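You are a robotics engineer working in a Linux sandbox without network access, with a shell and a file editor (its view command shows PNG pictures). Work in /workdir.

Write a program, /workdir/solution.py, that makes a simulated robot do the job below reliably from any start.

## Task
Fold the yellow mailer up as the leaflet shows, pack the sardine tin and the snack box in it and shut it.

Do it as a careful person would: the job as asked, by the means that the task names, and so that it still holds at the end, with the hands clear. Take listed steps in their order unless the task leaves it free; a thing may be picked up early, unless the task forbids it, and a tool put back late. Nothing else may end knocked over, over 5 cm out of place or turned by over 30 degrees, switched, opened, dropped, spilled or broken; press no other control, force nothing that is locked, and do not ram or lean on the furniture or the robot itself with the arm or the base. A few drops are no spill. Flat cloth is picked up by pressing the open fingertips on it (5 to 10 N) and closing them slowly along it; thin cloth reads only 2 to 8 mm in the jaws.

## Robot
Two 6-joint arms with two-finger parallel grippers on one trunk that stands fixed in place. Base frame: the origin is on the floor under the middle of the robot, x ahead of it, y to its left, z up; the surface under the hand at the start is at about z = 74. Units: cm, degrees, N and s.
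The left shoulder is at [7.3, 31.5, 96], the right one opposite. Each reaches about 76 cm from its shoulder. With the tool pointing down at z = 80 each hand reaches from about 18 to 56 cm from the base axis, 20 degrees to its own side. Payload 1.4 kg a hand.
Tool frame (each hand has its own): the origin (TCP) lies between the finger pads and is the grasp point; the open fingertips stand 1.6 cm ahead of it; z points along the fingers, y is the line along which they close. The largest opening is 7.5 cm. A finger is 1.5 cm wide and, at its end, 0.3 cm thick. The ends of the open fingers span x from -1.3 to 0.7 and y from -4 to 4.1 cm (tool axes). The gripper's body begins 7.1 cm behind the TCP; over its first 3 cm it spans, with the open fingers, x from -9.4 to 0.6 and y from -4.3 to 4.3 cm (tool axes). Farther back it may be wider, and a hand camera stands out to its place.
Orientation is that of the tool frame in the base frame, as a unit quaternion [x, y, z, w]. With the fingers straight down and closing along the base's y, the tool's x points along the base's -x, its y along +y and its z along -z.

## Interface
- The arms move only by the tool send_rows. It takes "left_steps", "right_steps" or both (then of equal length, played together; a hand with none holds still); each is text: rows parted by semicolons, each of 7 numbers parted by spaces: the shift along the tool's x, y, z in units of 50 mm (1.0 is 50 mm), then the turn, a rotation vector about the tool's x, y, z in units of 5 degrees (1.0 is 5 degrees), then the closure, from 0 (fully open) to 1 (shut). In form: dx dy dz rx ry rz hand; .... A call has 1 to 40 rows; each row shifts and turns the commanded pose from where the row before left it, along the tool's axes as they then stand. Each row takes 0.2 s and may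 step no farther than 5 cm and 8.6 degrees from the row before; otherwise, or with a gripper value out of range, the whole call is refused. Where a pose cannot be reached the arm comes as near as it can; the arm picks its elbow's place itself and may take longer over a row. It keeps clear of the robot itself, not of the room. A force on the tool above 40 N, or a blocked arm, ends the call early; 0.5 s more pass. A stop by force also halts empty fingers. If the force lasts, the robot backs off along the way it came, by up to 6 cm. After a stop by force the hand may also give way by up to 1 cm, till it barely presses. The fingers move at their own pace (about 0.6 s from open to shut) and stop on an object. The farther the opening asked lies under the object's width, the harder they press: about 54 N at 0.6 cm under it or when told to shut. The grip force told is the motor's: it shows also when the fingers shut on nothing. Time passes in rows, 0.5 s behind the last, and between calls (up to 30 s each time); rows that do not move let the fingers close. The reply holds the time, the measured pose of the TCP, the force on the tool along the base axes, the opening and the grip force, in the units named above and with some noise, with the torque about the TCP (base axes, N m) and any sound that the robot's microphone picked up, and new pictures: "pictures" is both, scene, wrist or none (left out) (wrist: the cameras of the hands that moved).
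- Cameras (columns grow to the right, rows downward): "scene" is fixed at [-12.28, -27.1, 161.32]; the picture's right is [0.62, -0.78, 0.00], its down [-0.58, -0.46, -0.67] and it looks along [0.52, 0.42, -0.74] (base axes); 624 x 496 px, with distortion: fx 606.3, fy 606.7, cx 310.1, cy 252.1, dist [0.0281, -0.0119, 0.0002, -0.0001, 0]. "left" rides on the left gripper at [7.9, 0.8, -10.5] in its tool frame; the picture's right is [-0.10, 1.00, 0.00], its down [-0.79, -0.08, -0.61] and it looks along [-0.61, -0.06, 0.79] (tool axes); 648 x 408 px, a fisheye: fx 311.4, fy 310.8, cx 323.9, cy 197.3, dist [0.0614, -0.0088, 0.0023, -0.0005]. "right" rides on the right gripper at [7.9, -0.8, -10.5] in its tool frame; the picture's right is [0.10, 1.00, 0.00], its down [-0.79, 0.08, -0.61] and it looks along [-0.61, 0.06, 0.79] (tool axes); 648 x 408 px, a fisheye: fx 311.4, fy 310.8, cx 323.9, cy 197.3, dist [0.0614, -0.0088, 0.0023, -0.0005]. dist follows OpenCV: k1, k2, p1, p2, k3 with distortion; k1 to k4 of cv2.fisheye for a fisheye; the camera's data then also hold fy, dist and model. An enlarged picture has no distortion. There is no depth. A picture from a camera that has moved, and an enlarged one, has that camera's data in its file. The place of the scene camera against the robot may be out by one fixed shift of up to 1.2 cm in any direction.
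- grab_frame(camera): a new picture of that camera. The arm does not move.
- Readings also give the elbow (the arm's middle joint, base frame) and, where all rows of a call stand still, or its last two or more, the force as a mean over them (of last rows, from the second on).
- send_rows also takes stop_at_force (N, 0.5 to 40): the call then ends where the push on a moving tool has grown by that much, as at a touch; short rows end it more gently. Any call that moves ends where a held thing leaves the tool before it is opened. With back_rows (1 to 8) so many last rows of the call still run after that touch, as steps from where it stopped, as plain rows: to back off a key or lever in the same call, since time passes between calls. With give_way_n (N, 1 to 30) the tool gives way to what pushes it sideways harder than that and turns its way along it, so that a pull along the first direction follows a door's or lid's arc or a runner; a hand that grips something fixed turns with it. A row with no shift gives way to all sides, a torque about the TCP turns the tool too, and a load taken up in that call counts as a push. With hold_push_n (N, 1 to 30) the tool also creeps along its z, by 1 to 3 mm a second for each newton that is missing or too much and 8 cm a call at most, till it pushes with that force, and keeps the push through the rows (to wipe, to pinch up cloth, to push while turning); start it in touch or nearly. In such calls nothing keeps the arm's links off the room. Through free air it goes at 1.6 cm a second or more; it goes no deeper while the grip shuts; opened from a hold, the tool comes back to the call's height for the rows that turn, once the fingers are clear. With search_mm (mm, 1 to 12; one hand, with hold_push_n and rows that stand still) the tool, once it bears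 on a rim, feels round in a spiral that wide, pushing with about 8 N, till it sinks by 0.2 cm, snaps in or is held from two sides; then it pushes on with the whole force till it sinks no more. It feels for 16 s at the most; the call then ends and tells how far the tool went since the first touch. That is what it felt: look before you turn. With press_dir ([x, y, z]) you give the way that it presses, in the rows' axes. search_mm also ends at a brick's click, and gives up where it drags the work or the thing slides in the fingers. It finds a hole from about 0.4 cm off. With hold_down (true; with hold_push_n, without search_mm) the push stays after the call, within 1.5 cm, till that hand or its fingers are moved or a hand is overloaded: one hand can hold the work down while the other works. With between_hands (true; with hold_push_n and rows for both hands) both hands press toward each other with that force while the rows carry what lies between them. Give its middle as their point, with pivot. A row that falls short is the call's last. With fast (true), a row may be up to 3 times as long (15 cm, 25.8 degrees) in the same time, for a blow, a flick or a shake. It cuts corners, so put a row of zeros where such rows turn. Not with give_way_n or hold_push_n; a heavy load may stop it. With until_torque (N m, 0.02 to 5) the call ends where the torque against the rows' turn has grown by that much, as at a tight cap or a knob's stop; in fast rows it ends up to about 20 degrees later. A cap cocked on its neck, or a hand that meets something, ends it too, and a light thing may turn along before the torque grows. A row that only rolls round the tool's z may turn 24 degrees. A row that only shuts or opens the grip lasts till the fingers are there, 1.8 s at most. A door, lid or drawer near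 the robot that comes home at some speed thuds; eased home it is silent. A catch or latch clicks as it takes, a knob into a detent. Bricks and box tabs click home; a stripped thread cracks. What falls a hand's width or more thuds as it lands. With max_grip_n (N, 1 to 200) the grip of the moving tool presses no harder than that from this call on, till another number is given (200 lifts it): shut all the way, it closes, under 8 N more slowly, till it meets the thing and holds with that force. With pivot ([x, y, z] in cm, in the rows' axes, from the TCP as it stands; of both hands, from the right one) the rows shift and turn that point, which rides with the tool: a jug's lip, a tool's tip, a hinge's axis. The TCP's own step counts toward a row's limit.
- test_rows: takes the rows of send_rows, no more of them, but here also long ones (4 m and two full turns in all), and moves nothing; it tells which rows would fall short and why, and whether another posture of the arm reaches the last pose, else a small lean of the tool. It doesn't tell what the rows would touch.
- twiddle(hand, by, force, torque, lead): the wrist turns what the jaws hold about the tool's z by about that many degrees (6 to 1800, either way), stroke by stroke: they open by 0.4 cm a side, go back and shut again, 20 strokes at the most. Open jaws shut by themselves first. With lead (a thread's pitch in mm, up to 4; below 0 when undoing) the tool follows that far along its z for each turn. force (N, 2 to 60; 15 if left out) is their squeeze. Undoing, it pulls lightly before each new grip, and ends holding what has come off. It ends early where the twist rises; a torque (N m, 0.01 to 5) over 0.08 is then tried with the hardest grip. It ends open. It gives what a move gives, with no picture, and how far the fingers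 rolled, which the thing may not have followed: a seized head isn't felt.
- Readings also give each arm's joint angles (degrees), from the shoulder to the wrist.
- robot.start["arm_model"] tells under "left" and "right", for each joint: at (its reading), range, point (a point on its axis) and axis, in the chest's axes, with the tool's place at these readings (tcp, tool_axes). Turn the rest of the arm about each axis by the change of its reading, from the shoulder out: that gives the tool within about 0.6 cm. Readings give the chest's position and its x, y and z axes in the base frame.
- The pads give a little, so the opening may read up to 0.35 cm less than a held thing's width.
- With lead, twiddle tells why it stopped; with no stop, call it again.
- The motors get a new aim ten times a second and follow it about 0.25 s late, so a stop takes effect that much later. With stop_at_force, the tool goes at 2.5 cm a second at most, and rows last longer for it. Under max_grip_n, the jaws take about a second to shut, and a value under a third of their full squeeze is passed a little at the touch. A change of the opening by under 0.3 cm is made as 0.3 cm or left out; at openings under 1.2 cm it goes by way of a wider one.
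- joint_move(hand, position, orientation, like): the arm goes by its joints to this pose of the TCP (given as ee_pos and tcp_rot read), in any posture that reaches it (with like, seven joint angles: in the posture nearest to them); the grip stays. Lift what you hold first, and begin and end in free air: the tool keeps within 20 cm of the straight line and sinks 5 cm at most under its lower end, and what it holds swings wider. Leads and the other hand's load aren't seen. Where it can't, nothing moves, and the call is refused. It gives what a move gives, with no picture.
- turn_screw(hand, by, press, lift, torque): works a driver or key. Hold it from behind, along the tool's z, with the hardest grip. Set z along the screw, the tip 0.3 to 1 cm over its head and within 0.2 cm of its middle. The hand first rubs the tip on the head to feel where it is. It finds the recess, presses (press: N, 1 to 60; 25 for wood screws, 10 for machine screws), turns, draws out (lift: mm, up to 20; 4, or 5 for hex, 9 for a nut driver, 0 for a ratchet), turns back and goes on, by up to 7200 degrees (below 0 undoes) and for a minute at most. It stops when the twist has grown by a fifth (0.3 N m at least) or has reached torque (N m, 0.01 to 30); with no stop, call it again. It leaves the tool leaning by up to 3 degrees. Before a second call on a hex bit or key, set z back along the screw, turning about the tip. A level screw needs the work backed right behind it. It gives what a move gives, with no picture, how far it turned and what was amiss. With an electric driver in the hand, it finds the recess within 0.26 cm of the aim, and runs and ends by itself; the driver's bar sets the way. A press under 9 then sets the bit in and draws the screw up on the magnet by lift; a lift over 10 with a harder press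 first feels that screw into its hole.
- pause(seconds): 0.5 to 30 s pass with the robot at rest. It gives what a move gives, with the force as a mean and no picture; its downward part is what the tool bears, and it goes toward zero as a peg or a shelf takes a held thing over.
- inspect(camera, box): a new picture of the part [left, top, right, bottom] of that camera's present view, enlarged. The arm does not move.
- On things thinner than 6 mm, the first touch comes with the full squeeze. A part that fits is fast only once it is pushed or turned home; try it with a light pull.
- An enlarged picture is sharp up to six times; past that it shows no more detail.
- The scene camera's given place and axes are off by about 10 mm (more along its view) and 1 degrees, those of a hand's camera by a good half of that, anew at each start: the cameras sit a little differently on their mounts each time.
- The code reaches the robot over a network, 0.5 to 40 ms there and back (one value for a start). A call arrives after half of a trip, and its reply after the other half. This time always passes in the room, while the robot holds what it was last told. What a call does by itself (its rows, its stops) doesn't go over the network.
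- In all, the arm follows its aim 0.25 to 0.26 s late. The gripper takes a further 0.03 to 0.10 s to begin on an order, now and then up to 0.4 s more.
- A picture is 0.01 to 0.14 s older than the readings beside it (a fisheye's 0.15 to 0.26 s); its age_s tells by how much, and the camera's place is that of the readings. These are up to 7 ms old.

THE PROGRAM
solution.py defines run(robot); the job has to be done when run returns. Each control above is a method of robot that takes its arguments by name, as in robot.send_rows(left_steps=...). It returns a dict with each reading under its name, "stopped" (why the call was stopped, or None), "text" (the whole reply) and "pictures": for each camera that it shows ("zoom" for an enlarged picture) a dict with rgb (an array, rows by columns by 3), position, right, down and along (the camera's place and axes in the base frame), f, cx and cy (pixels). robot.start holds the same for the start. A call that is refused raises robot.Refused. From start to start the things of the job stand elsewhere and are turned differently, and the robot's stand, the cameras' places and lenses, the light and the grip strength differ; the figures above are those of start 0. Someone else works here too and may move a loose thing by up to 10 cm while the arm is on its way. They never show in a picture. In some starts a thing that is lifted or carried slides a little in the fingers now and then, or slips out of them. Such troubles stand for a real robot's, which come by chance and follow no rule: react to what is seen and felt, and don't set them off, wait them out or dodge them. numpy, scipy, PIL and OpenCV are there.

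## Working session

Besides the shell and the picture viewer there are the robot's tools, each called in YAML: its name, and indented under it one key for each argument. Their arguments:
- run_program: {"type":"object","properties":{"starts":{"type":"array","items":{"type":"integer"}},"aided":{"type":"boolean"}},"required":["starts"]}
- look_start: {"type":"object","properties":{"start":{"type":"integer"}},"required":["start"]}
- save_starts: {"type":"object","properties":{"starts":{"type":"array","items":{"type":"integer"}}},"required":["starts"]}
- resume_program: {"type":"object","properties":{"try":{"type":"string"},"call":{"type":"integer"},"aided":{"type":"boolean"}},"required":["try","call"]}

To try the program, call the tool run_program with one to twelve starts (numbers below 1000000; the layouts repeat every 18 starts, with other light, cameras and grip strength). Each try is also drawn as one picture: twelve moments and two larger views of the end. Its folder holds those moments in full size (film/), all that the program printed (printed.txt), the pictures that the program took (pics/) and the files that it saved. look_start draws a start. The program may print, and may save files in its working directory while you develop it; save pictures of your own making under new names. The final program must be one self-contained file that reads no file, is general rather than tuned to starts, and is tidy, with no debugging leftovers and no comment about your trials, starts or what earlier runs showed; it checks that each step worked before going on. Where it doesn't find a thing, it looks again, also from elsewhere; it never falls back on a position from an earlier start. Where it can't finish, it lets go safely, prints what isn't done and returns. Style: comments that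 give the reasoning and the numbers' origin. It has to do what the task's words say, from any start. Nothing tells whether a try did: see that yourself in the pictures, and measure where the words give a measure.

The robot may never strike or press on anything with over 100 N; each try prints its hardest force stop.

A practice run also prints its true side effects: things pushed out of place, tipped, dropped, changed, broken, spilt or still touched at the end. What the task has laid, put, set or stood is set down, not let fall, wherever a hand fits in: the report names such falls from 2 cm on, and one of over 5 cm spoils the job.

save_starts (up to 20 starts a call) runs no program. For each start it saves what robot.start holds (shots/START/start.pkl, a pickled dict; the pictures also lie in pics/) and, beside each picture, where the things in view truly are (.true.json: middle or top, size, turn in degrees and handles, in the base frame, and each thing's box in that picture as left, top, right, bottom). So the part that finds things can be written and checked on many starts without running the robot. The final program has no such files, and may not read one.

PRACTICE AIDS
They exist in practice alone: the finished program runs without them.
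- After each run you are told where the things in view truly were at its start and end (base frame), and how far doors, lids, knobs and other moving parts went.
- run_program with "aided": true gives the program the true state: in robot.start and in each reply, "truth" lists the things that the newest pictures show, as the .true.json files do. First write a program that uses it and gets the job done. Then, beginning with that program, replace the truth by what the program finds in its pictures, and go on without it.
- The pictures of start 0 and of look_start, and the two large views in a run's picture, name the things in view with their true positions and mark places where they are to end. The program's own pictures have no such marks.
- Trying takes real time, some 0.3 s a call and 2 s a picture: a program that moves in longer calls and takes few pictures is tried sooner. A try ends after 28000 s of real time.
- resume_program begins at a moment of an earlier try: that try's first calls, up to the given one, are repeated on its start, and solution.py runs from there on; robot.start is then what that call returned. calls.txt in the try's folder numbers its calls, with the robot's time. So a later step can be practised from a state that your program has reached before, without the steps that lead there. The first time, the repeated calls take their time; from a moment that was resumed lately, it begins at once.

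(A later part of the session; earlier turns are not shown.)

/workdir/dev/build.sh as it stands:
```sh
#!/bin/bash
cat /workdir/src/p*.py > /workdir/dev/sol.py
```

```bash
cd /workdir; ls; wc -l src/*.py; cat dev/release.sh; cat solution.py | head -20
```

```text
bak
dev
pics
runs
shots
solution.py
src
start0
  339 src/p1_base.py
   55 src/p2_box.py
  292 src/p3_vision.py
  199 src/p4_ways.py
  805 src/p5_job.py
 1690 total
#!/bin/sh
# real program -> solution.py ; "dev/release.sh stub" puts the stub back
cd /workdir
if [ "$1" = stub ]; then cp dev/stub.py solution.py; else dev/build.sh; grep -v '# DEV' dev/sol.py > solution.py; python3 -m pyflakes solution.py 2>/dev/null; wc -l solution.py; fi
import sys,importlib,traceback
sys.path.insert(0,'/workdir/dev')
def run(robot):
    for m in('sol','h','exp'): sys.modules.pop(m,None)
    import exp
    try: exp.run(robot)
    except Exception: open('log.txt','a').write(traceback.format_exc()[-900:])
```

```bash
cd /workdir; cat src/p1_base.py
```

```text
import re
from collections import namedtuple
from contextlib import suppress
from itertools import product

import cv2
import numpy as np
from scipy.ndimage import map_coordinates
from scipy.optimize import least_squares
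from scipy.spatial.transform import Rotation

TABLE = 74.0


class Trouble(Exception):
    """A step did not turn out as it should."""


# ---------------------------------------------------------------- poses (cm, degrees)

def sind(a):
    return np.sin(np.radians(a))


def cosd(a):
    return np.cos(np.radians(a))


def rot(x=0.0, y=0.0, z=0.0):
    return cv2.Rodrigues(np.radians([x, y, z]))[0]


def rotvec(R):
    return Rotation.from_matrix(R[:3, :3]).as_rotvec(degrees=True)


def pose(p=(0, 0, 0), R=np.eye(3)):
    T = np.eye(4)
    T[:3, :3], T[:3, 3] = R, p
    return T


def inv(T):
    return pose(-T[:3, :3].T @ T[:3, 3], T[:3, :3].T)


def apply(T, points):
    return np.asarray(points, float) @ T[:3, :3].T + T[:3, 3]


def twist(x):
    return pose(x[:3], rot(*x[3:]))


def flat(x, y, heading, z=TABLE):
    return pose([x, y, z], rot(z=heading))


def heading(T):
    return np.degrees(np.arctan2(T[1, 0], T[0, 0]))


def about(point, R):
    """The turn R about an axis through the point."""
    return pose(point, R) @ pose(-np.asarray(point, float))


def length(v):
    return np.linalg.norm(v, axis=-1)


# ---------------------------------------------------------------- the arms

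TIP = np.array([0.1, 0, 1.6])           # middle of the fingers' ends, in the tool frame
DOWN = np.diag([-1.0, 1, -1])           # fingers straight down, closing along y
MIRROR = np.diag([1.0, -1, 1, 1])

# Links as robot.start["arm_model"] shows them: yaw, shoulder, elbow, wrist pitch, wrist side, roll.
UPPER_ARM, FOREARM, WRIST, ELBOW_KINK = 26.4, 25.22, 7.4, 13.76
HAND = np.array([4.44, 0, 16.64])
# A joint's motor yields to a load (80 N m/rad in the arm, 10 in the wrist), in degrees per N m.
GIVE = np.degrees(1 / np.array([80, 80, 80, 10, 10, 10.0]))
# What the readings don't show, as expected value and spread: six joint offsets, the camera's
# seat, the arm's seat on the chest, and each joint's flex behind its motor in degrees per N m.
FIT_MEAN = np.r_[np.zeros(16), -1.4, 0, 0, 0.09, 0.08, 0.83, 1.5, 0.7]
FIT_SPREAD = np.r_[[1.5] * 6, [0.5] * 3, [0.9] * 3, [0.5] * 3, [0.7] * 3, 1e-3, 0.03, 0.04, 0.15, 0.3, 0.3]
# The joints' friction: so many degrees a joint stops short of its command.
FRICTION = np.array([0.12, 0.23, 0.22, 0.14, 0.15, 0.13])
MOST_TRIM = np.array([2.5, 2.5, 2.5, 7, 7, 5])          # degrees; about 8 N at the fingertips


def chain(sign, q):
    """Tool pose, and each joint's point and axis, at the joint angles q."""
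    T, points, axes = pose([6, 30 * sign, 96]), [], []
    for offset, k, angle in (((0, 0, 0), 2, q[0]), ((2, 0, 0), 1, q[1]), ((0, 0, UPPER_ARM), 1, q[2] - ELBOW_KINK),
                             ((0, 0, FOREARM), 1, q[3] + ELBOW_KINK), ((0, 0, WRIST), 0, -q[4]), ((0, 0, 0), 2, q[5])):
        link, i, j = pose(offset), (k + 1) % 3, (k + 2) % 3
        link[i, i] = link[j, j] = cosd(angle)
        link[j, i] = sind(angle)
        link[i, j] = -link[j, i]
        T = T @ link
        points.append(T[:3, 3])
        axes.append(T[:3, k] * (-1 if k == 0 else 1))
    return T @ pose(HAND), np.array(points), np.array(axes)


def joints(sign, T):
    """Joint angles (elbow up) for a tool pose, and the degrees left to the nearest limit."""
    x, z = T[:3, 0], T[:3, 2]
    wrist = apply(T, -HAND) - [6, 30 * sign, 96]
    yaw = np.arctan2(wrist[1], wrist[0])
    ahead, aside = np.array([np.cos(yaw), np.sin(yaw), 0]), np.array([-np.sin(yaw), np.cos(yaw), 0])
    pitch = np.arctan2(z @ ahead, z[2]) % (2 * np.pi)
    r, h = wrist @ ahead - 2 - WRIST * np.sin(pitch), wrist[2] - WRIST * np.cos(pitch)
    span = np.hypot(r, h)
    elbow = np.arccos(np.clip((span ** 2 - UPPER_ARM ** 2 - FOREARM ** 2) / (2 * UPPER_ARM * FOREARM), -1, 1))
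    shoulder = np.arctan2(r, h) - np.arctan2(FOREARM * np.sin(elbow), UPPER_ARM + FOREARM * np.cos(elbow))
    x0 = ahead * np.cos(pitch) - [0, 0, np.sin(pitch)]
    q = np.degrees([yaw, shoulder, elbow, pitch - shoulder - elbow, np.arcsin(np.clip(z @ aside, -1, 1)),
                    np.arctan2(x @ np.cross(z, x0), x @ x0)]) + [0, 0, ELBOW_KINK, -ELBOW_KINK, 0, 0]
    return q, min(88 - abs(q[3]), 88 - abs(q[4]), 118 - abs(q[5]), 175 - q[2], 118 - q[1], 88 + q[1],
                  (UPPER_ARM + FOREARM - span) * 10)


def weight_torques(T, points, axes):
    """The arm's own weight at each joint (N m), less its usual value, which the offsets take up."""
    centres = np.r_[(points[1:4] + points[2:5]) / 2, [apply(T, [-4, 0, -11])]]
    carried = np.array([1.2, 0.9, 0.45, 0.8]) * (np.array([1, 2, 3, 5]) >= np.arange(6)[:, None])   # kg
    lever = carried @ centres - carried.sum(1)[:, None] * points
    return 0.098 * (lever[:, 0] * axes[:, 1] - lever[:, 1] * axes[:, 0]) - [0, 11, 6, 0, 0, 0]


class Way:
    """A pose of the tool, with the jaws' gap and the force that the tool is to exert at its point pt."""

    def __init__(self, T, gap=None, force=(0, 0, 0), pt=TIP, torque=(0, 0, 0)):
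        self.T, self.gap = T, gap
        self.force, self.pt, self.torque = (np.array(v, float) for v in (force, pt, torque))

    @property
    def point(self):
        return apply(self.T, self.pt)

    def but(self, **changes):
        return Way(**{**vars(self), **changes})

    def moved(self, frame):
        return Way(frame @ self.T, self.gap, frame[:3, :3] @ self.force, self.pt, frame[:3, :3] @ self.torque)

    def mirrored(self):
        m = np.array([1, -1, 1])
        return Way(MIRROR @ self.T @ MIRROR, self.gap, m * self.force, m * self.pt, -m * self.torque)

    def toward(self, goal, t):
        """Part way to the goal: its point goes straight while the tool turns evenly."""
        R = self.T[:3, :3] @ rot(*t * rotvec(inv(self.T) @ goal.T))
        mix = [a + t * (b - a) for a, b in ((apply(self.T, goal.pt), goal.point), (self.force, goal.force),
                                            (self.torque, goal.torque), (self.gap, goal.gap), (self.pt, goal.pt))]
        return Way(pose(mix[0] - R @ goal.pt, R), mix[3], mix[1], mix[4], mix[2])


def way(point, R, gap=None, force=(0, 0, 0), pt=TIP):
    """The tool turned by R with its point pt at the given point."""
    return Way(pose(np.asarray(point, float) - R @ np.asarray(pt, float), R), gap, force, pt)


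class Arm:
    """What is known of one arm. Poses are true ones, except 'read' and 'command'."""

    def __init__(self, name, reply):
        self.name, self.sign = name, 1 if name == "left" else -1
        self.fit = FIT_MEAN.copy()
        self.update(reply)
        self.mount = inv(self.read) @ camera_pose(reply["pictures"][name])
        self.rest_here(self.opening, sure=True)

    def update(self, reply):
        self.read = pose(reply[self.name + "_ee_pos"], Rotation.from_quat(reply[self.name + "_tcp_rot"]).as_matrix())
        self.opening = reply[self.name + "_opening"]
        self.q = joints(self.sign, self.read)[0]

    def rest_here(self, gap, sure=False):
        self.command, self.sure, self.lead, self.trim = self.read, sure, np.zeros(6), np.zeros(6)
        self.aim = Way(self.true(), gap)
        self.aim_q = self.q

    def refit(self, fit):
        self.fit = fit
        self.aim = self.aim.but(T=self.model(self.aim_q, weight_torques(*chain(self.sign, self.aim_q)), fit))

    def seat(self, fit):
        root = np.array([6, 30 * self.sign, 92])
        return pose(root) @ twist(fit[12:18]) @ pose(-root)

    def model(self, q, torques, fit):
        return self.seat(fit) @ chain(self.sign, q + fit[:6] + fit[18:] * torques)[0]

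    def true(self):
        """Where the tool is. The wrist's lag behind its command tells the load that bends it further."""
        lag = joints(self.sign, self.command)[0] - self.q - FRICTION * self.lead
        load = lag / GIVE * [0, 0, 0, 1, 1, 1]
        return self.model(self.q, weight_torques(*chain(self.sign, self.q)) - load, self.fit)

    def camera(self):
        return self.true() @ self.mount @ twist(self.fit[6:12])

    def margin(self, w):
        return joints(self.sign, inv(self.seat(self.fit)) @ w.T)[1]

    def correct(self, gain):
        """Trims the command by a share of what the tool lacks to its aim, and tells that in cm."""
        now, seat = self.true(), inv(self.seat(self.fit))
        lack = joints(self.sign, seat @ self.aim.T)[0] - joints(self.sign, seat @ now)[0]
        self.trim = np.clip(self.trim + gain * lack, -MOST_TRIM, MOST_TRIM)
        return max(length(apply(now, self.aim.pt) - self.aim.point), 0.15 * length(rotvec(inv(now) @ self.aim.T)))

    def readings_for(self, w):
        """The joints' readings when the tool is at w and exerts its force, and the load on each joint."""
        q = joints(self.sign, inv(self.seat(self.fit)) @ w.T)[0]
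        T, points, axes = chain(self.sign, q)
        load = (axes * (np.cross(apply(T, w.pt) - points, w.force) / 100 + w.torque)).sum(1)
        return q - self.fit[:6] - self.fit[18:] * (weight_torques(T, points, axes) - load), load

    def rows_to(self, w):
        """Rows that take the tool to w. The command leads by the load's give and by the friction."""
        q, load = self.readings_for(w)
        self.lead = np.clip(self.lead + (q - self.aim_q) / 0.3, -1, 1)
        goal = chain(self.sign, q + GIVE * load + FRICTION * self.lead + self.trim)[0]
        if joints(self.sign, goal)[1] < min(0.5, joints(self.sign, self.command)[1] - 0.3):
            raise Trouble(f"the {self.name} arm can't reach there")
        step = inv(self.command) @ goal
        self.command, self.aim, self.aim_q = goal, w, q
        return step


class Rig:
    """Both arms, moved together along lists of ways."""

    def __init__(self, robot):
        self.robot, self.reply, self.clicks = robot, robot.start, 0
        self.left, self.right = self.arms = [Arm(name, robot.start) for name in ("left", "right")]

    def call(self, control, **arguments):
        try:
            reply = getattr(self.robot, control)(**arguments)
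        except self.robot.Refused as refusal:
            for arm in self.arms:
                arm.rest_here(arm.aim.gap)
            raise Trouble(f"{control} was refused: {refusal}") from None
        self.clicks += reply["text"].count("click")
        if "left_ee_pos" in reply:
            self.reply = reply
            for arm in self.arms:
                arm.update(reply)
                # After a stop, or a row that fell short, the robot takes the pose that it has for the commanded one.
                if arm.name + "_steps" in arguments and (reply["stopped"] or "out of reach" in reply["text"]):
                    arm.rest_here(arm.aim.gap)
        return reply

    def move(self, plan, step=3.0, turn=6.0, still=0, **options):
        """plan: {arm: way or ways}, played together, at most step cm and turn degrees a row."""
        plan = {arm: ways if isinstance(ways, list) else [ways] for arm, ways in plan.items()}
        before = {arm: dict(vars(arm)) for arm in plan}
        rows, ends = {arm: [] for arm in plan}, []
        try:
            for i in range(max(map(len, plan.values()))):
                self.add_leg({arm: ways[min(i, len(ways) - 1)] for arm, ways in plan.items()}, step, turn, rows)
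                ends.append(max(map(len, rows.values())))
        except Trouble:
            for arm in plan:
                vars(arm).update(before[arm])
            raise
        for arm in plan:
            rows[arm] += [self.row(np.eye(4), arm.aim.gap)] * still
        for first in range(0, len(rows[arm]), 40):
            reply = self.call("send_rows", **{arm.name + "_steps": ";".join(text[first:first + 40])
                                              for arm, text in rows.items()}, **options)
            slip = re.search(r"row (\d+) \((\w+) hand\).*left the tool", reply["stopped"] or "")
            if slip and getattr(self, slip[2]).aim.gap > 0:         # half-open jaws only guide the card: the stroke goes on
                arm, leg = getattr(self, slip[2]), np.searchsorted(ends, first + int(slip[1]))
                arm.aim = arm.aim.but(gap=arm.opening)
                return self.move({arm: ways[min(leg, len(ways) - 1):] for arm, ways in plan.items()}, step, turn, still, **options)
            if reply["stopped"] or "out of reach" in reply["text"]:
                raise Trouble(reply["stopped"] or "an arm could not go on")

    def fly(self, arm, ways):
        """Fast, through free air: straight, or by the joints where a straight line would leave their ranges."""
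        path, seat, shares = [arm.aim.but(force=[0, 0, 0], torque=[0, 0, 0])], arm.seat(arm.fit), np.arange(1, 8) / 8
        for w in ways if isinstance(ways, list) else [ways]:
            last, w = path[-1], w.but(gap=path[-1].gap if w.gap is None else w.gap)
            if min(arm.margin(last.toward(w, t)) for t in shares) < min(4, arm.margin(last), arm.margin(w)):
                a, b = (joints(arm.sign, inv(seat) @ v.T)[0] for v in (last, w))
                path += [Way(seat @ chain(arm.sign, a + t * (b - a))[0], w.gap) for t in shares]
            path.append(w)
        arm.trim = np.zeros(6)
        self.move({arm: path[1:]}, step=4, turn=8)
        # Rows are steps, so an error in the command, as after a stop, would stay. A move by the joints names the pose
        # itself. In free air the tool otherwise trails its command by less than 1 cm and 2 degrees.
        lag = inv(arm.command) @ arm.read
        if not arm.sure or length(lag[:3, 3]) > 1.2 or length(rotvec(lag)) > 2.5:
            self.call("joint_move", hand=arm.name, position=arm.command[:3, 3].tolist(), like=list(self.reply[arm.name + "_joint angles"]),
                      orientation=Rotation.from_matrix(arm.command[:3, :3]).as_quat().tolist())
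            arm.sure = True

    def settle(self, plan, tries=3, within=0.15, gain=0.7, **options):
        """As move, and then makes up for what friction and loads keep the tools short of their aims."""
        for _ in range(tries):
            self.move(plan, **options)
            plan = {arm: arm.aim for arm in plan}
            if max([arm.correct(gain) for arm in plan]) < within:
                break

    def jaws(self, arm, gap, force=200):
        """Opens or shuts the jaws, and waits till they stand still: under a light grip they are slow."""
        arm.aim = arm.aim.but(gap=gap)
        for _ in range(5):
            before = arm.opening
            self.call("send_rows", **{arm.name + "_steps": self.row(np.eye(4), gap)}, max_grip_n=force)
            if min(abs(arm.opening - before), abs(arm.opening - gap)) < 0.1:
                return

    def add_leg(self, goals, step, turn, rows):
        starts = {arm: arm.aim for arm in goals}
        goals = {arm: w if w.gap is not None else w.but(gap=arm.aim.gap) for arm, w in goals.items()}
        count = max(max(length(w.point - apply(starts[arm].T, w.pt)) / step,
                        length(rotvec(inv(starts[arm].T) @ w.T)) / turn) for arm, w in goals.items())
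        count = max(1, int(np.ceil(count - 1e-6)))
        for k in range(1, count + 1):
            steps = {arm: arm.rows_to(starts[arm].toward(w, k / count)) for arm, w in goals.items()}
            # A change of the lead may make a row too long (5 cm, 8.6 degrees): it is split.
            parts = 1 + int(max(max(length(D[:3, 3]) / 4.9, length(rotvec(D)) / 8.5) for D in steps.values()))
            for arm, D in steps.items():
                R = rot(*rotvec(D) / parts)
                rows[arm] += [self.row(pose(np.linalg.matrix_power(R.T, n) @ D[:3, 3] / parts, R), arm.aim.gap)
                              for n in range(parts)]

    @staticmethod
    def row(step, gap):
        return " ".join(f"{v:.6f}" for v in (*step[:3, 3] / 5, *rotvec(step) / 5, np.clip(1 - gap / 7.5, 0, 1)))
```

```bash
cd /workdir; sed -n 1,420p src/p5_job.py
```

```text
# ---------------------------------------------------------------- the job

# Views of the blank that tell most about the arms: the tool's lean away from the shoulder, its
# lean to the outside, its roll, and the distance from the TCP to the blank.
FIRST_VIEWS = [(-10, 0, 0, 17), (-10, -20, -50, 15), (-25, 30, 50, 15), (-25, 0, 100, 15)]
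SECOND_VIEWS = [(-10, -20, -100, 15), (-25, 0, -100, 15), (-10, 30, -50, 15), (-30, 50, 60, 20), (-40, 30, 100, 15),
                (-10, 0, 100, 15)]
LOOKOUTS = {38: 40, 20: 40, 56: 40, 67: 29}         # y: x of a hand that looks over the bench; it sees best 7 cm farther in
SLANT = 40, -2, 50          # lying so, the blank's front wall can be tipped up across the left arm's plane, clear of the robot
CARRY = 4.2         # cm over the bench: an item hangs up to 1 cm lower, and has to pass over the other one
# The hand's outermost points: the camera, the fingers' sloping backs, their outer sides and their ends.
HAND_CORNERS = np.array([[x, sign * y, z] for x, y, z in ((9.8, 1.5, -10.5), (9.8, 1.5, -13.5), (-9.4, 5, -5), (-9.4, 2, -5), (-4.6, 5, -2.7),
                                                          (0.7, 6.2, -5), (0, 4, 1.6)) for sign in (1, -1)])


class Job(Rig):

    def __init__(self, robot):
        super().__init__(robot)
        self.box = None                                 # the mailer's frame
        self.angles = dict.fromkeys(PANELS, 0.0)        # its creases
        self.holder = self.offset = None                # the arm that holds the front wall, and how exactly
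        self.backstop = None                            # the path by which a hand went behind the mailer
        self.locked = []                                # the arms whose side walls are locked
        self.items = [Item("sardine tin", "blue", (9.9, 5.1), 5.6, 25, False), Item("snack box", "red", (11.5, 5.2), 5.2, 9, True)]
        self.free = self.room = None                    # where the bench is bare, and how far that reaches
        self.views, self.places = [], []                # pictures of the flat blank, and where it lay for them

    # ---- moving in the mailer's frame

    def other(self, arm):
        return self.right if arm is self.left else self.left

    def placed(self, plan):
        return {arm: [(w if arm.sign > 0 else w.mirrored()).moved(self.box) for w in (ways if isinstance(ways, list) else [ways])]
                for arm, ways in plan.items()}

    def go(self, arm, ways, **options):
        return self.move(self.placed({arm: ways}), **options)

    def reach(self, arm, ways, **options):
        return self.settle(self.placed({arm: ways}), **options)

    def travel(self, arm, ways):
        self.fly(arm, self.placed({arm: ways})[arm])

    def wait(self, seconds):
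        self.call("pause", seconds=seconds)

    def where(self, arm, point=TIP):
        """A point of the tool in the mailer's frame."""
        return apply(inv(self.box) @ arm.true(), point)

    def rest(self, *arms):
        """High and to its own side, out of the other arm's way."""
        for arm in arms:
            w = way([30, 38 * arm.sign, TABLE + 20], rot(z=-30 * arm.sign) @ DOWN, 7.5)
            if length(arm.aim.point - w.point) > 0.5:
                self.fly(arm, w)

    # ---- looking

    def look(self, arm):
        self.move({arm: arm.aim}, still=2)          # the picture is a quarter of a second old
        return View(self.call("grab_frame", camera=arm.name)["pictures"][arm.name], arm)

    def look_from_scene(self):
        return View(self.call("grab_frame", camera="scene")["pictures"]["scene"])

    def viewpoint(self, arm, target, lean, aside, roll, distance):
        toward = np.degrees(np.arctan2(target[1] - 30 * arm.sign, target[0] - 6))
        R = rot(z=toward) @ rot(y=lean) @ rot(-aside * arm.sign) @ rot(z=roll * arm.sign) @ DOWN
        return way(target, R, 7.5, pt=[-4, 0, distance]).but(pt=TIP)

    def look_out(self, y):
        arm = self.left if y > 0 else self.right
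        w = way([LOOKOUTS[abs(y)], abs(y), TABLE + 25], rot(z=0.55 * abs(y)) @ across(8, -10), 7.5)
        self.rest(self.other(arm))
        self.fly(arm, w if y > 0 else w.mirrored())
        return self.look(arm)

    def search(self):
        self.views, self.places = [self.look_from_scene()] + [self.look(arm) for arm in self.arms], []
        self.views += [self.look_out(38), self.look_out(-38)]
        self.rest(self.right)
        self.views.append(self.look_from_scene())
        self.box = find_blank(self.views)
        if self.box is None:
            raise Trouble("the mailer is not to be seen")

    def survey(self, viewpoints):
        """Both cameras look at the flat blank from several sides, to learn where the hands truly are."""
        views = []
        for arm in self.arms:
            for viewpoint in viewpoints:
                targets = [self.box[:3, 3] * (1 - t) + t * np.array([38, 5 * arm.sign, TABLE]) for t in (0, 0.4, 0.8)]
                ways = [w for w in (self.viewpoint(arm, p + [2, 0, 0], *viewpoint) for p in targets) if arm.margin(w) > 6]
                if not ways:
                    continue
                self.fly(arm, ways[0])
                view = self.look(arm)
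                views.append(view)
                fit = fit_outline(view, self.box, {}, [3, 3, 3, 6, 6, 6], {}, (48, 24, 12, 6, 3))
                if fit.count >= 90:
                    view.blank = inv(view.camera) @ fit.frame, len(self.places)
            if sum(bool(view.blank) for view in views if view.arm is arm) < len(viewpoints) / 2:
                raise Trouble("the blank doesn't show well enough")
            self.rest(arm)
        self.places = calibrate(self.arms, self.views + views, self.places + [self.box])
        self.views += views
        self.box = self.places[-1]

    def measure(self, view, loose):
        """Fits the mailer's model to the picture; if that fails from how it should be, then from other places and bends."""
        def fit_from(frame, angles):
            spread = [2, 2, 0.1, 0.3, 0.3, 5]
            frame = fit_outline(view, frame, angles, spread, loose, (32, 16, 8)).frame
            return fit_outline(view, frame, scan_angles(view, frame, angles, loose), spread, loose, (16, 8, 4))

        fit, shifts = fit_from(self.box, self.angles), range(-12, 13, 3)
        around = [self.box @ flat(*change, 0) for change in product(shifts, shifts, range(-60, 61, 15))]
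        for bend, enough in [({}, 0.6)] + [({name: a}, 0.5) for name in list(loose)[:1] for a in (5, 30, 55, 85)]:
            if fit.share < enough:
                angles = {**self.angles, **bend}
                likely = np.argsort(mismatches(view, around, angles))[:3]
                fit = max([fit] + [fit_from(around[i], angles) for i in likely], key=lambda f: f.count)
        self.fit = fit  # DEV
        if fit.count < 50 or fit.share < 0.4:
            return False
        self.box, self.angles = flat(*fit.frame[:2, 3], heading(fit.frame)), fit.angles
        return True

    def locate(self, arm, *creases, y=0):
        """Looks at the mailer (at its side, with y), and corrects its frame and the angles of these creases."""
        swing = np.interp(self.box[0, 3], [31, 39], [5, 35])
        for w in (overlook(swing, y), overlook(swing - 12, y + 3, 23)):
            self.fly(arm, (w if arm.sign > 0 else w.mirrored()).moved(pose(self.box[:3, 3])))
            view = self.look(arm)
            if self.measure(view, dict.fromkeys(creases, 6)):
                if self.holder:
                    self.note_grip()
                return view
        raise Trouble("the mailer is not where it should be")

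    def require(self, crease, least):
        if self.angles[crease] < least:
            raise Trouble(f"the {crease} crease is bent by only {self.angles[crease]:.0f} degrees")

    # ---- holding and moving the mailer

    def farthest(self, turn):
        """The greatest x at which the flat blank, so turned, keeps 1.5 cm off what stands behind it."""
        return self.room["far"] - 1.5 - (EDGE_POINT @ rot(z=turn)[0]).max()

    def drag(self, x, y, turn):
        """A fingertip of each hand presses on a side wall of the flat blank, and together they slide it."""
        def touch(frame, arm, z=CARD, press=0):
            w = way([0, 0, z], rot(z=20) @ across(25), 0, [0, 0, -press], [0.65, 0, 1.6])
            return (w if arm.sign > 0 else w.mirrored()).moved(pose(apply(frame, [3, 13.5 * arm.sign, 0])))

        for arm in self.arms:
            self.fly(arm, touch(self.box, arm, 9))
        self.settle({arm: touch(self.box, arm, 1) for arm in self.arms})
        self.move({arm: touch(self.box, arm, press=9) for arm in self.arms}, step=0.2, still=1)
        legs = 1 + int(max(abs(turn - heading(self.box)) / 8, length(self.box[:2, 3] - [x, y]) / 3))
        extra = {arm: np.zeros(3) for arm in self.arms}
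        for x, y, turn in np.linspace([*self.box[:2, 3], heading(self.box)], [x, y, turn], legs + 1)[1:]:
            self.box = flat(min(x, self.farthest(turn)), y, turn)
            plan = {arm: touch(self.box, arm, press=9) for arm in self.arms}
            # Each hand pulls against the bench's friction, some 0.55 of its push, and harder when it lags.
            for arm, w in plan.items():
                extra[arm][:2] = np.clip(extra[arm] + 0.7 * (arm.aim.point - apply(arm.true(), w.pt)), -3, 3)[:2]
                ahead = w.point - arm.aim.point
                w.force += 5 * ahead / max(0.5, length(ahead)) + extra[arm]
            self.move(plan, step=0.8)
        self.move({arm: touch(self.box, arm, press=2) for arm in self.arms}, still=1)
        self.move({arm: touch(self.box, arm, 9) for arm in self.arms})
        self.rest(*self.arms)

    def bring(self, x, y, turn, within=1.8):
        """Drags the blank till it lies there, within so many cm and four times as many degrees; the fingers may slip on it."""
        goal = min(x, self.farthest(turn)), y
        for _ in range(5):
            self.locate(self.right, "front")
            self.rest(self.right)
            if length(self.box[:2, 3] - goal) < within and abs(heading(self.box) - turn) < 4 * within:
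                return
            self.drag(*goal, turn)
        raise Trouble("the blank doesn't follow the fingers")

    def implied(self):
        """The mailer's frame as the holding hand's pose implies it."""
        grip = wall_grip(self.angles["front"]) if self.holder.sign > 0 else wall_grip(self.angles["front"]).mirrored()
        frame, crease = self.holder.true() @ inv(grip.T), [-HALF_X, grip.point[1], CARD / 2]
        turn = np.degrees(np.arctan2(-frame[0, 1], frame[1, 1]))
        return flat(*(apply(frame, crease) - rot(z=turn) @ crease)[:2], turn)

    def note_grip(self):
        self.offset = inv(self.box) @ self.implied()

    def follow(self):
        self.box = self.implied() @ inv(self.offset)

    def held(self, angle=90, motion=np.eye(4)):
        """The holding hand's way for the front wall at this angle and the mailer so moved."""
        self.angles["front"] = angle
        return wall_grip(angle).moved(motion @ (self.offset if self.holder.sign > 0 else MIRROR @ self.offset @ MIRROR))

    def take_hold(self, arm):
        gap = 3 if self.angles["front"] > 85 else 5.8
        angle = min(90, self.angles["front"] + 15)
        over = wall_grip(angle, gap).moved(about([-HALF_X, 0, 0], rot(y=angle - 90)) @ pose([0, 0, 6]) @ about([-HALF_X, 0, 0], rot(y=90 - angle)))
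        self.travel(arm, [over.moved(pose([0, 3, 6])), over])
        self.reach(arm, wall_grip(angle, gap), step=2)
        self.jaws(arm, 0)
        if not 0.1 < arm.opening < 0.5:
            raise Trouble("the front wall is not between the fingers")
        self.holder, self.angles["front"] = arm, angle
        self.note_grip()

    def let_go(self):
        arm = self.holder
        self.reach(arm, self.held())
        self.follow()
        self.jaws(arm, 2.8)
        self.holder = None
        self.go(arm, wall_grip(90, back=12))

    def carry(self, x, y, turn, angle=90):
        lifted = self.held(angle, pose([0, 0, 0.4]))
        self.go(self.holder, lifted)
        self.box = flat(x, y, turn)
        self.go(self.holder, lifted, step=1, turn=2)
        self.reach(self.holder, self.held(angle))
        self.follow()

    def work_place(self, arm):
        """The mailer's y at which the arm has room to come in low from its side."""
        return np.clip(self.room["left"] - 42, -12, -2) if arm is self.left else np.clip(self.room["right"] + 39, 2, 8)

    def hold_for(self, arm, x, y=None, turn=None, angle=90):
        """The other hand holds the mailer where this one can work on it."""
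        holder = self.holder
        # A hand that stays high above its aim stands on the wall: that has slid in the jaws.
        if holder is arm or holder and apply(holder.true(), TIP)[2] - holder.aim.point[2] > 0.9:
            self.let_go()
            self.travel(holder, beside())
        if self.holder is None:
            self.locate(self.other(arm), *[] if self.locked else ["front"])
            self.take_hold(self.other(arm))
        self.carry(x, self.work_place(arm) if y is None else y, -2 * arm.sign if turn is None else turn, angle)

    # ---- folding

    def raise_front_wall(self):
        """A flat wall can't be got under. So the jaws span it from crease to edge and tip it up, a little more each time."""
        arm = self.left
        for _ in range(10):
            self.bring(*SLANT, within=4 if self.angles["front"] < 40 else 8)
            if self.angles["front"] > 52:
                return
            tip = 28 if self.angles["front"] < 5 else 48
            self.travel(arm, pinch(-4.5, z=9))
            self.reach(arm, pinch(-4.5, z=1))
            self.go(arm, pinch(-4.5, press=25), step=0.1)
            self.jaws(arm, 2, 12)
            gap = arm.opening
            x = self.where(arm, pinch(0, gap=gap).pt)[0]
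            self.go(arm, pinch(tip, x, gap=gap, press=25 - tip / 5).but(gap=2), turn=3)
            self.wait(4)
            self.angles["front"] = 0.55 * self.angles["front"] + (12 if tip < 40 else 24 if gap > 5.5 else 48)
            self.go(arm, [pinch(0, x, press=10), pinch(0, z=0.8)], max_grip_n=200)
            self.travel(arm, pinch(0, z=9))
            self.rest(arm)
        raise Trouble("the front wall stays down")

    def break_back_crease(self):
        """One hand pins the back wall while the other tips the floor up; laid down again, the lid stands off the bench."""
        arm = self.right
        if self.holder or self.angles["back"] > 10:
            self.hold_for(arm, min(38.5, self.farthest(-2)), -2, -2)
        else:
            self.bring(38.5, -2, -2)
            self.take_hold(self.left)
            self.reach(self.left, self.held())
        self.locate(arm, "back")
        pin = way([9.7, 6.5, CARD], across(25), 0)
        self.travel(arm, [beside(), pin.moved(pose([0, 6, 10]))])
        self.reach(arm, pin.moved(pose([0, 0, 1])))
        self.go(arm, pin.but(force=[0, 0, -16]), step=0.15)
        # The front wall leans outward meanwhile, which keeps its hand off the other one.
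        ways = [self.held(wall, rolled(floor)) for floor, wall in ((12, 78), (25, 66), (40, 56), (55, 48), (70, 44))]
        self.go(self.holder, ways, step=1.5, turn=3)
        self.wait(8)
        self.go(self.holder, ways[3:1:-1], step=1.5, turn=3)
        self.go(arm, [pin, pin.moved(pose([-1, 13, 11]))])
        self.go(self.holder, ways[1::-1], step=1.5, turn=3)
        self.reach(self.holder, self.held())
        self.follow()
        self.angles["back"] = 28
        self.locate(arm, "back")
        self.require("back", 18)

    def raise_back_wall(self):
        """The lid is pushed over to 145 degrees and kept there, so that the back wall stays nearly upright."""
        arm = self.right
        self.hold_for(arm, 41, turn=-15, angle=100)
        self.locate(arm, "back")
        start = self.angles["back"] + 2
        entry = [lid_push(start, 15, y, 2.2, 16, 0) for y in (17.5, 10.5)]
        self.travel(arm, [beside(), entry[0].moved(pose([-3, 3, 6]))])
        self.reach(arm, entry[0])
        self.go(arm, entry[1], step=1.5)
        rows = [row for row in LID_PUSH if row[0] > start + 10]
        last = lid_push(149, 8.3, 7.5, 0, 62, 10).but(force=[-1.5, 0, -3])
        self.move(self.placed({arm: [lid_push(*row[:6]) for row in rows] + [last],
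                               self.holder: [self.held(row[6]) for row in rows]}), step=1.5, turn=4)
        self.wait(20)
        rows = LID_PUSH[-2:0:-1]
        self.move(self.placed({arm: [lid_push(*row[:6]) for row in rows],
                               self.holder: [self.held(min(90, row[6])) for row in rows]}), step=2)
        self.go(arm, lid_push(75, 14.3, 20, 1, 20, 3))
        self.reach(self.holder, self.held())
        self.follow()
        self.angles["back"] = 80
        self.travel(arm, beside())
        self.locate(arm, "back")
        self.require("back", 73)

    def fold_ears(self, arm):
        self.hold_for(arm, 39)
        self.locate(arm, "back")
        self.travel(arm, [beside(), way([-8, 19, 6], slanted(42, 5, -90), 0)])
        ways = [front_ear_push(*row) for row in FRONT_EAR]
        self.reach(arm, ways[0])
        self.go(arm, ways[1:], step=1.5, still=12)
        self.go(arm, ways[-2:3:-1] + [way([-1, 14, 5], slanted(42, 0, -90))], step=2)
        self.angles[arm.name + " front ear"] = 88
        self.follow()
        self.travel(arm, [way([-1, 20, 9], slanted(42, 0, -60)), way([9, 22, 7], slanted(30, 2, 10))])
        ways = [back_ear_push(self.angles["back"], *row) for row in BACK_EAR]
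        self.reach(arm, ways[0])
        self.go(arm, ways[1:], step=1.5, still=12)
        self.go(arm, ways[-2:3:-1] + [way([0, 14, 4], slanted(30, 20, 10)), way([2, 19, 5], slanted(28, 8, 5))], step=2)
        self.angles[arm.name + " back ear"] = 88
        self.follow()
        self.travel(arm, beside())
        ears = arm.name + " front ear", arm.name + " back ear"
        self.locate(arm, "back", *ears, y=7)
        for ear in ears:
            self.require(ear, 62)

    def straighten_back_wall(self, arm):
        """An ear can't be rolled in while its wall leans by more than 8 degrees."""
        ways = [way([x, y, 3.5], slanted(24), 0) for x, y in ((9.5, 18), (9.5, 8.5), (6.5, 8.5))]
        self.travel(arm, [beside(), way([9.5, 19, 7], slanted(32), 0)])
        self.go(arm, ways[:2])
        self.go(arm, ways[2].but(force=[-3, 0, 0]), step=0.5)
        self.wait(5)
        self.go(arm, ways[1::-1])
        self.angles["back"] = 84
        self.follow()

    def roll_side(self, arm):
        if arm in self.locked:
            return
        creases = [f"{arm.name} {name}" for name in ("outer", "inner", "top")]
        if self.angles[creases[0]] or not self.holder:          # an earlier attempt may have left it bent
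            self.hold_for(arm, 39)
            self.locate(arm, "back", *creases, y=7)
        if self.angles["back"] < 86:
            self.straighten_back_wall(arm)
        else:
            self.travel(arm, beside())
        if self.angles[creases[0]] > 75:            # it stands doubled, with its tabs on the floor
            self.travel(arm, side_grip(3.2, 9).moved(pose([-2.5, 0, 0])))
        else:
            self.draw_side_over(arm, self.angles[creases[1]] + self.angles[creases[2]] > 55)
        self.angles.update(zip(creases, (48, 55, 35)))          # as it springs back unless it is locked
        self.reach(arm, side_grip(3.2, 1.2, 9.3, press=3), step=0.7, within=0.5, tries=2)
        self.lock_side(arm)
        self.locked, self.clicks = self.locked + [arm], 0
        self.angles.update({f"{arm.name} {name}": 90 for name in ("front ear", "back ear", "outer", "top", "inner")}, back=88.5)
        self.jaws(arm, 3)
        self.go(arm, side_grip(3, 9).moved(pose([-2.5, 0, 0])))
        self.reach(self.holder, self.held())
        self.follow()
        self.travel(arm, beside())

    def draw_side_over(self, arm, bent):
        """A flat side is first lifted off the bench by heeling the mailer, so that the fingers get under it."""
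        ways = [side_push(*row) for row in SIDE_PUSH]
        if bent:
            ways = [side_catch(y) for y in (22, 10.8)] + ways[6:]
            self.travel(arm, ways[0])
        else:
            self.travel(arm, way([1, 27, 6], along(58, -22), 0))
            self.go(self.holder, self.held(90, heeled(10)), step=1, turn=2)
            self.reach(arm, way([1, 26, 1.2], along(58, -22)))
            self.go(arm, way([1, 21.8, 1.2], along(58, -22)))
        self.angles.update({arm.name + " outer": 48, arm.name + " inner": 55, arm.name + " top": 35})
        # The front wall leans out a little: from 91 degrees on, its edge lies under the side's top.
        self.move(self.placed({arm: ways[0], self.holder: self.held(87)}), step=1, turn=2)
        for w in ways[1:]:
            self.follow()
            self.go(arm, w, step=1.5)

    def lock_side(self, arm):
        """The jaws fold the wall double and guide its tabs to their slots; the palm presses them in."""
        def press(gap, *forces):
            for force in forces:
                self.go(arm, side_grip(gap, 0.8, press=force, pt=PALM), step=0.3, still=2)

        for front, hardest in ((87, 20), (84, 23), (89, 25), (86, 25)):
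            self.follow()
            self.go(self.holder, self.held(front))
            self.go(arm, side_grip(0, 1.2), still=2, max_grip_n=200)
            if not 0.65 < arm.opening < 1.05:
```

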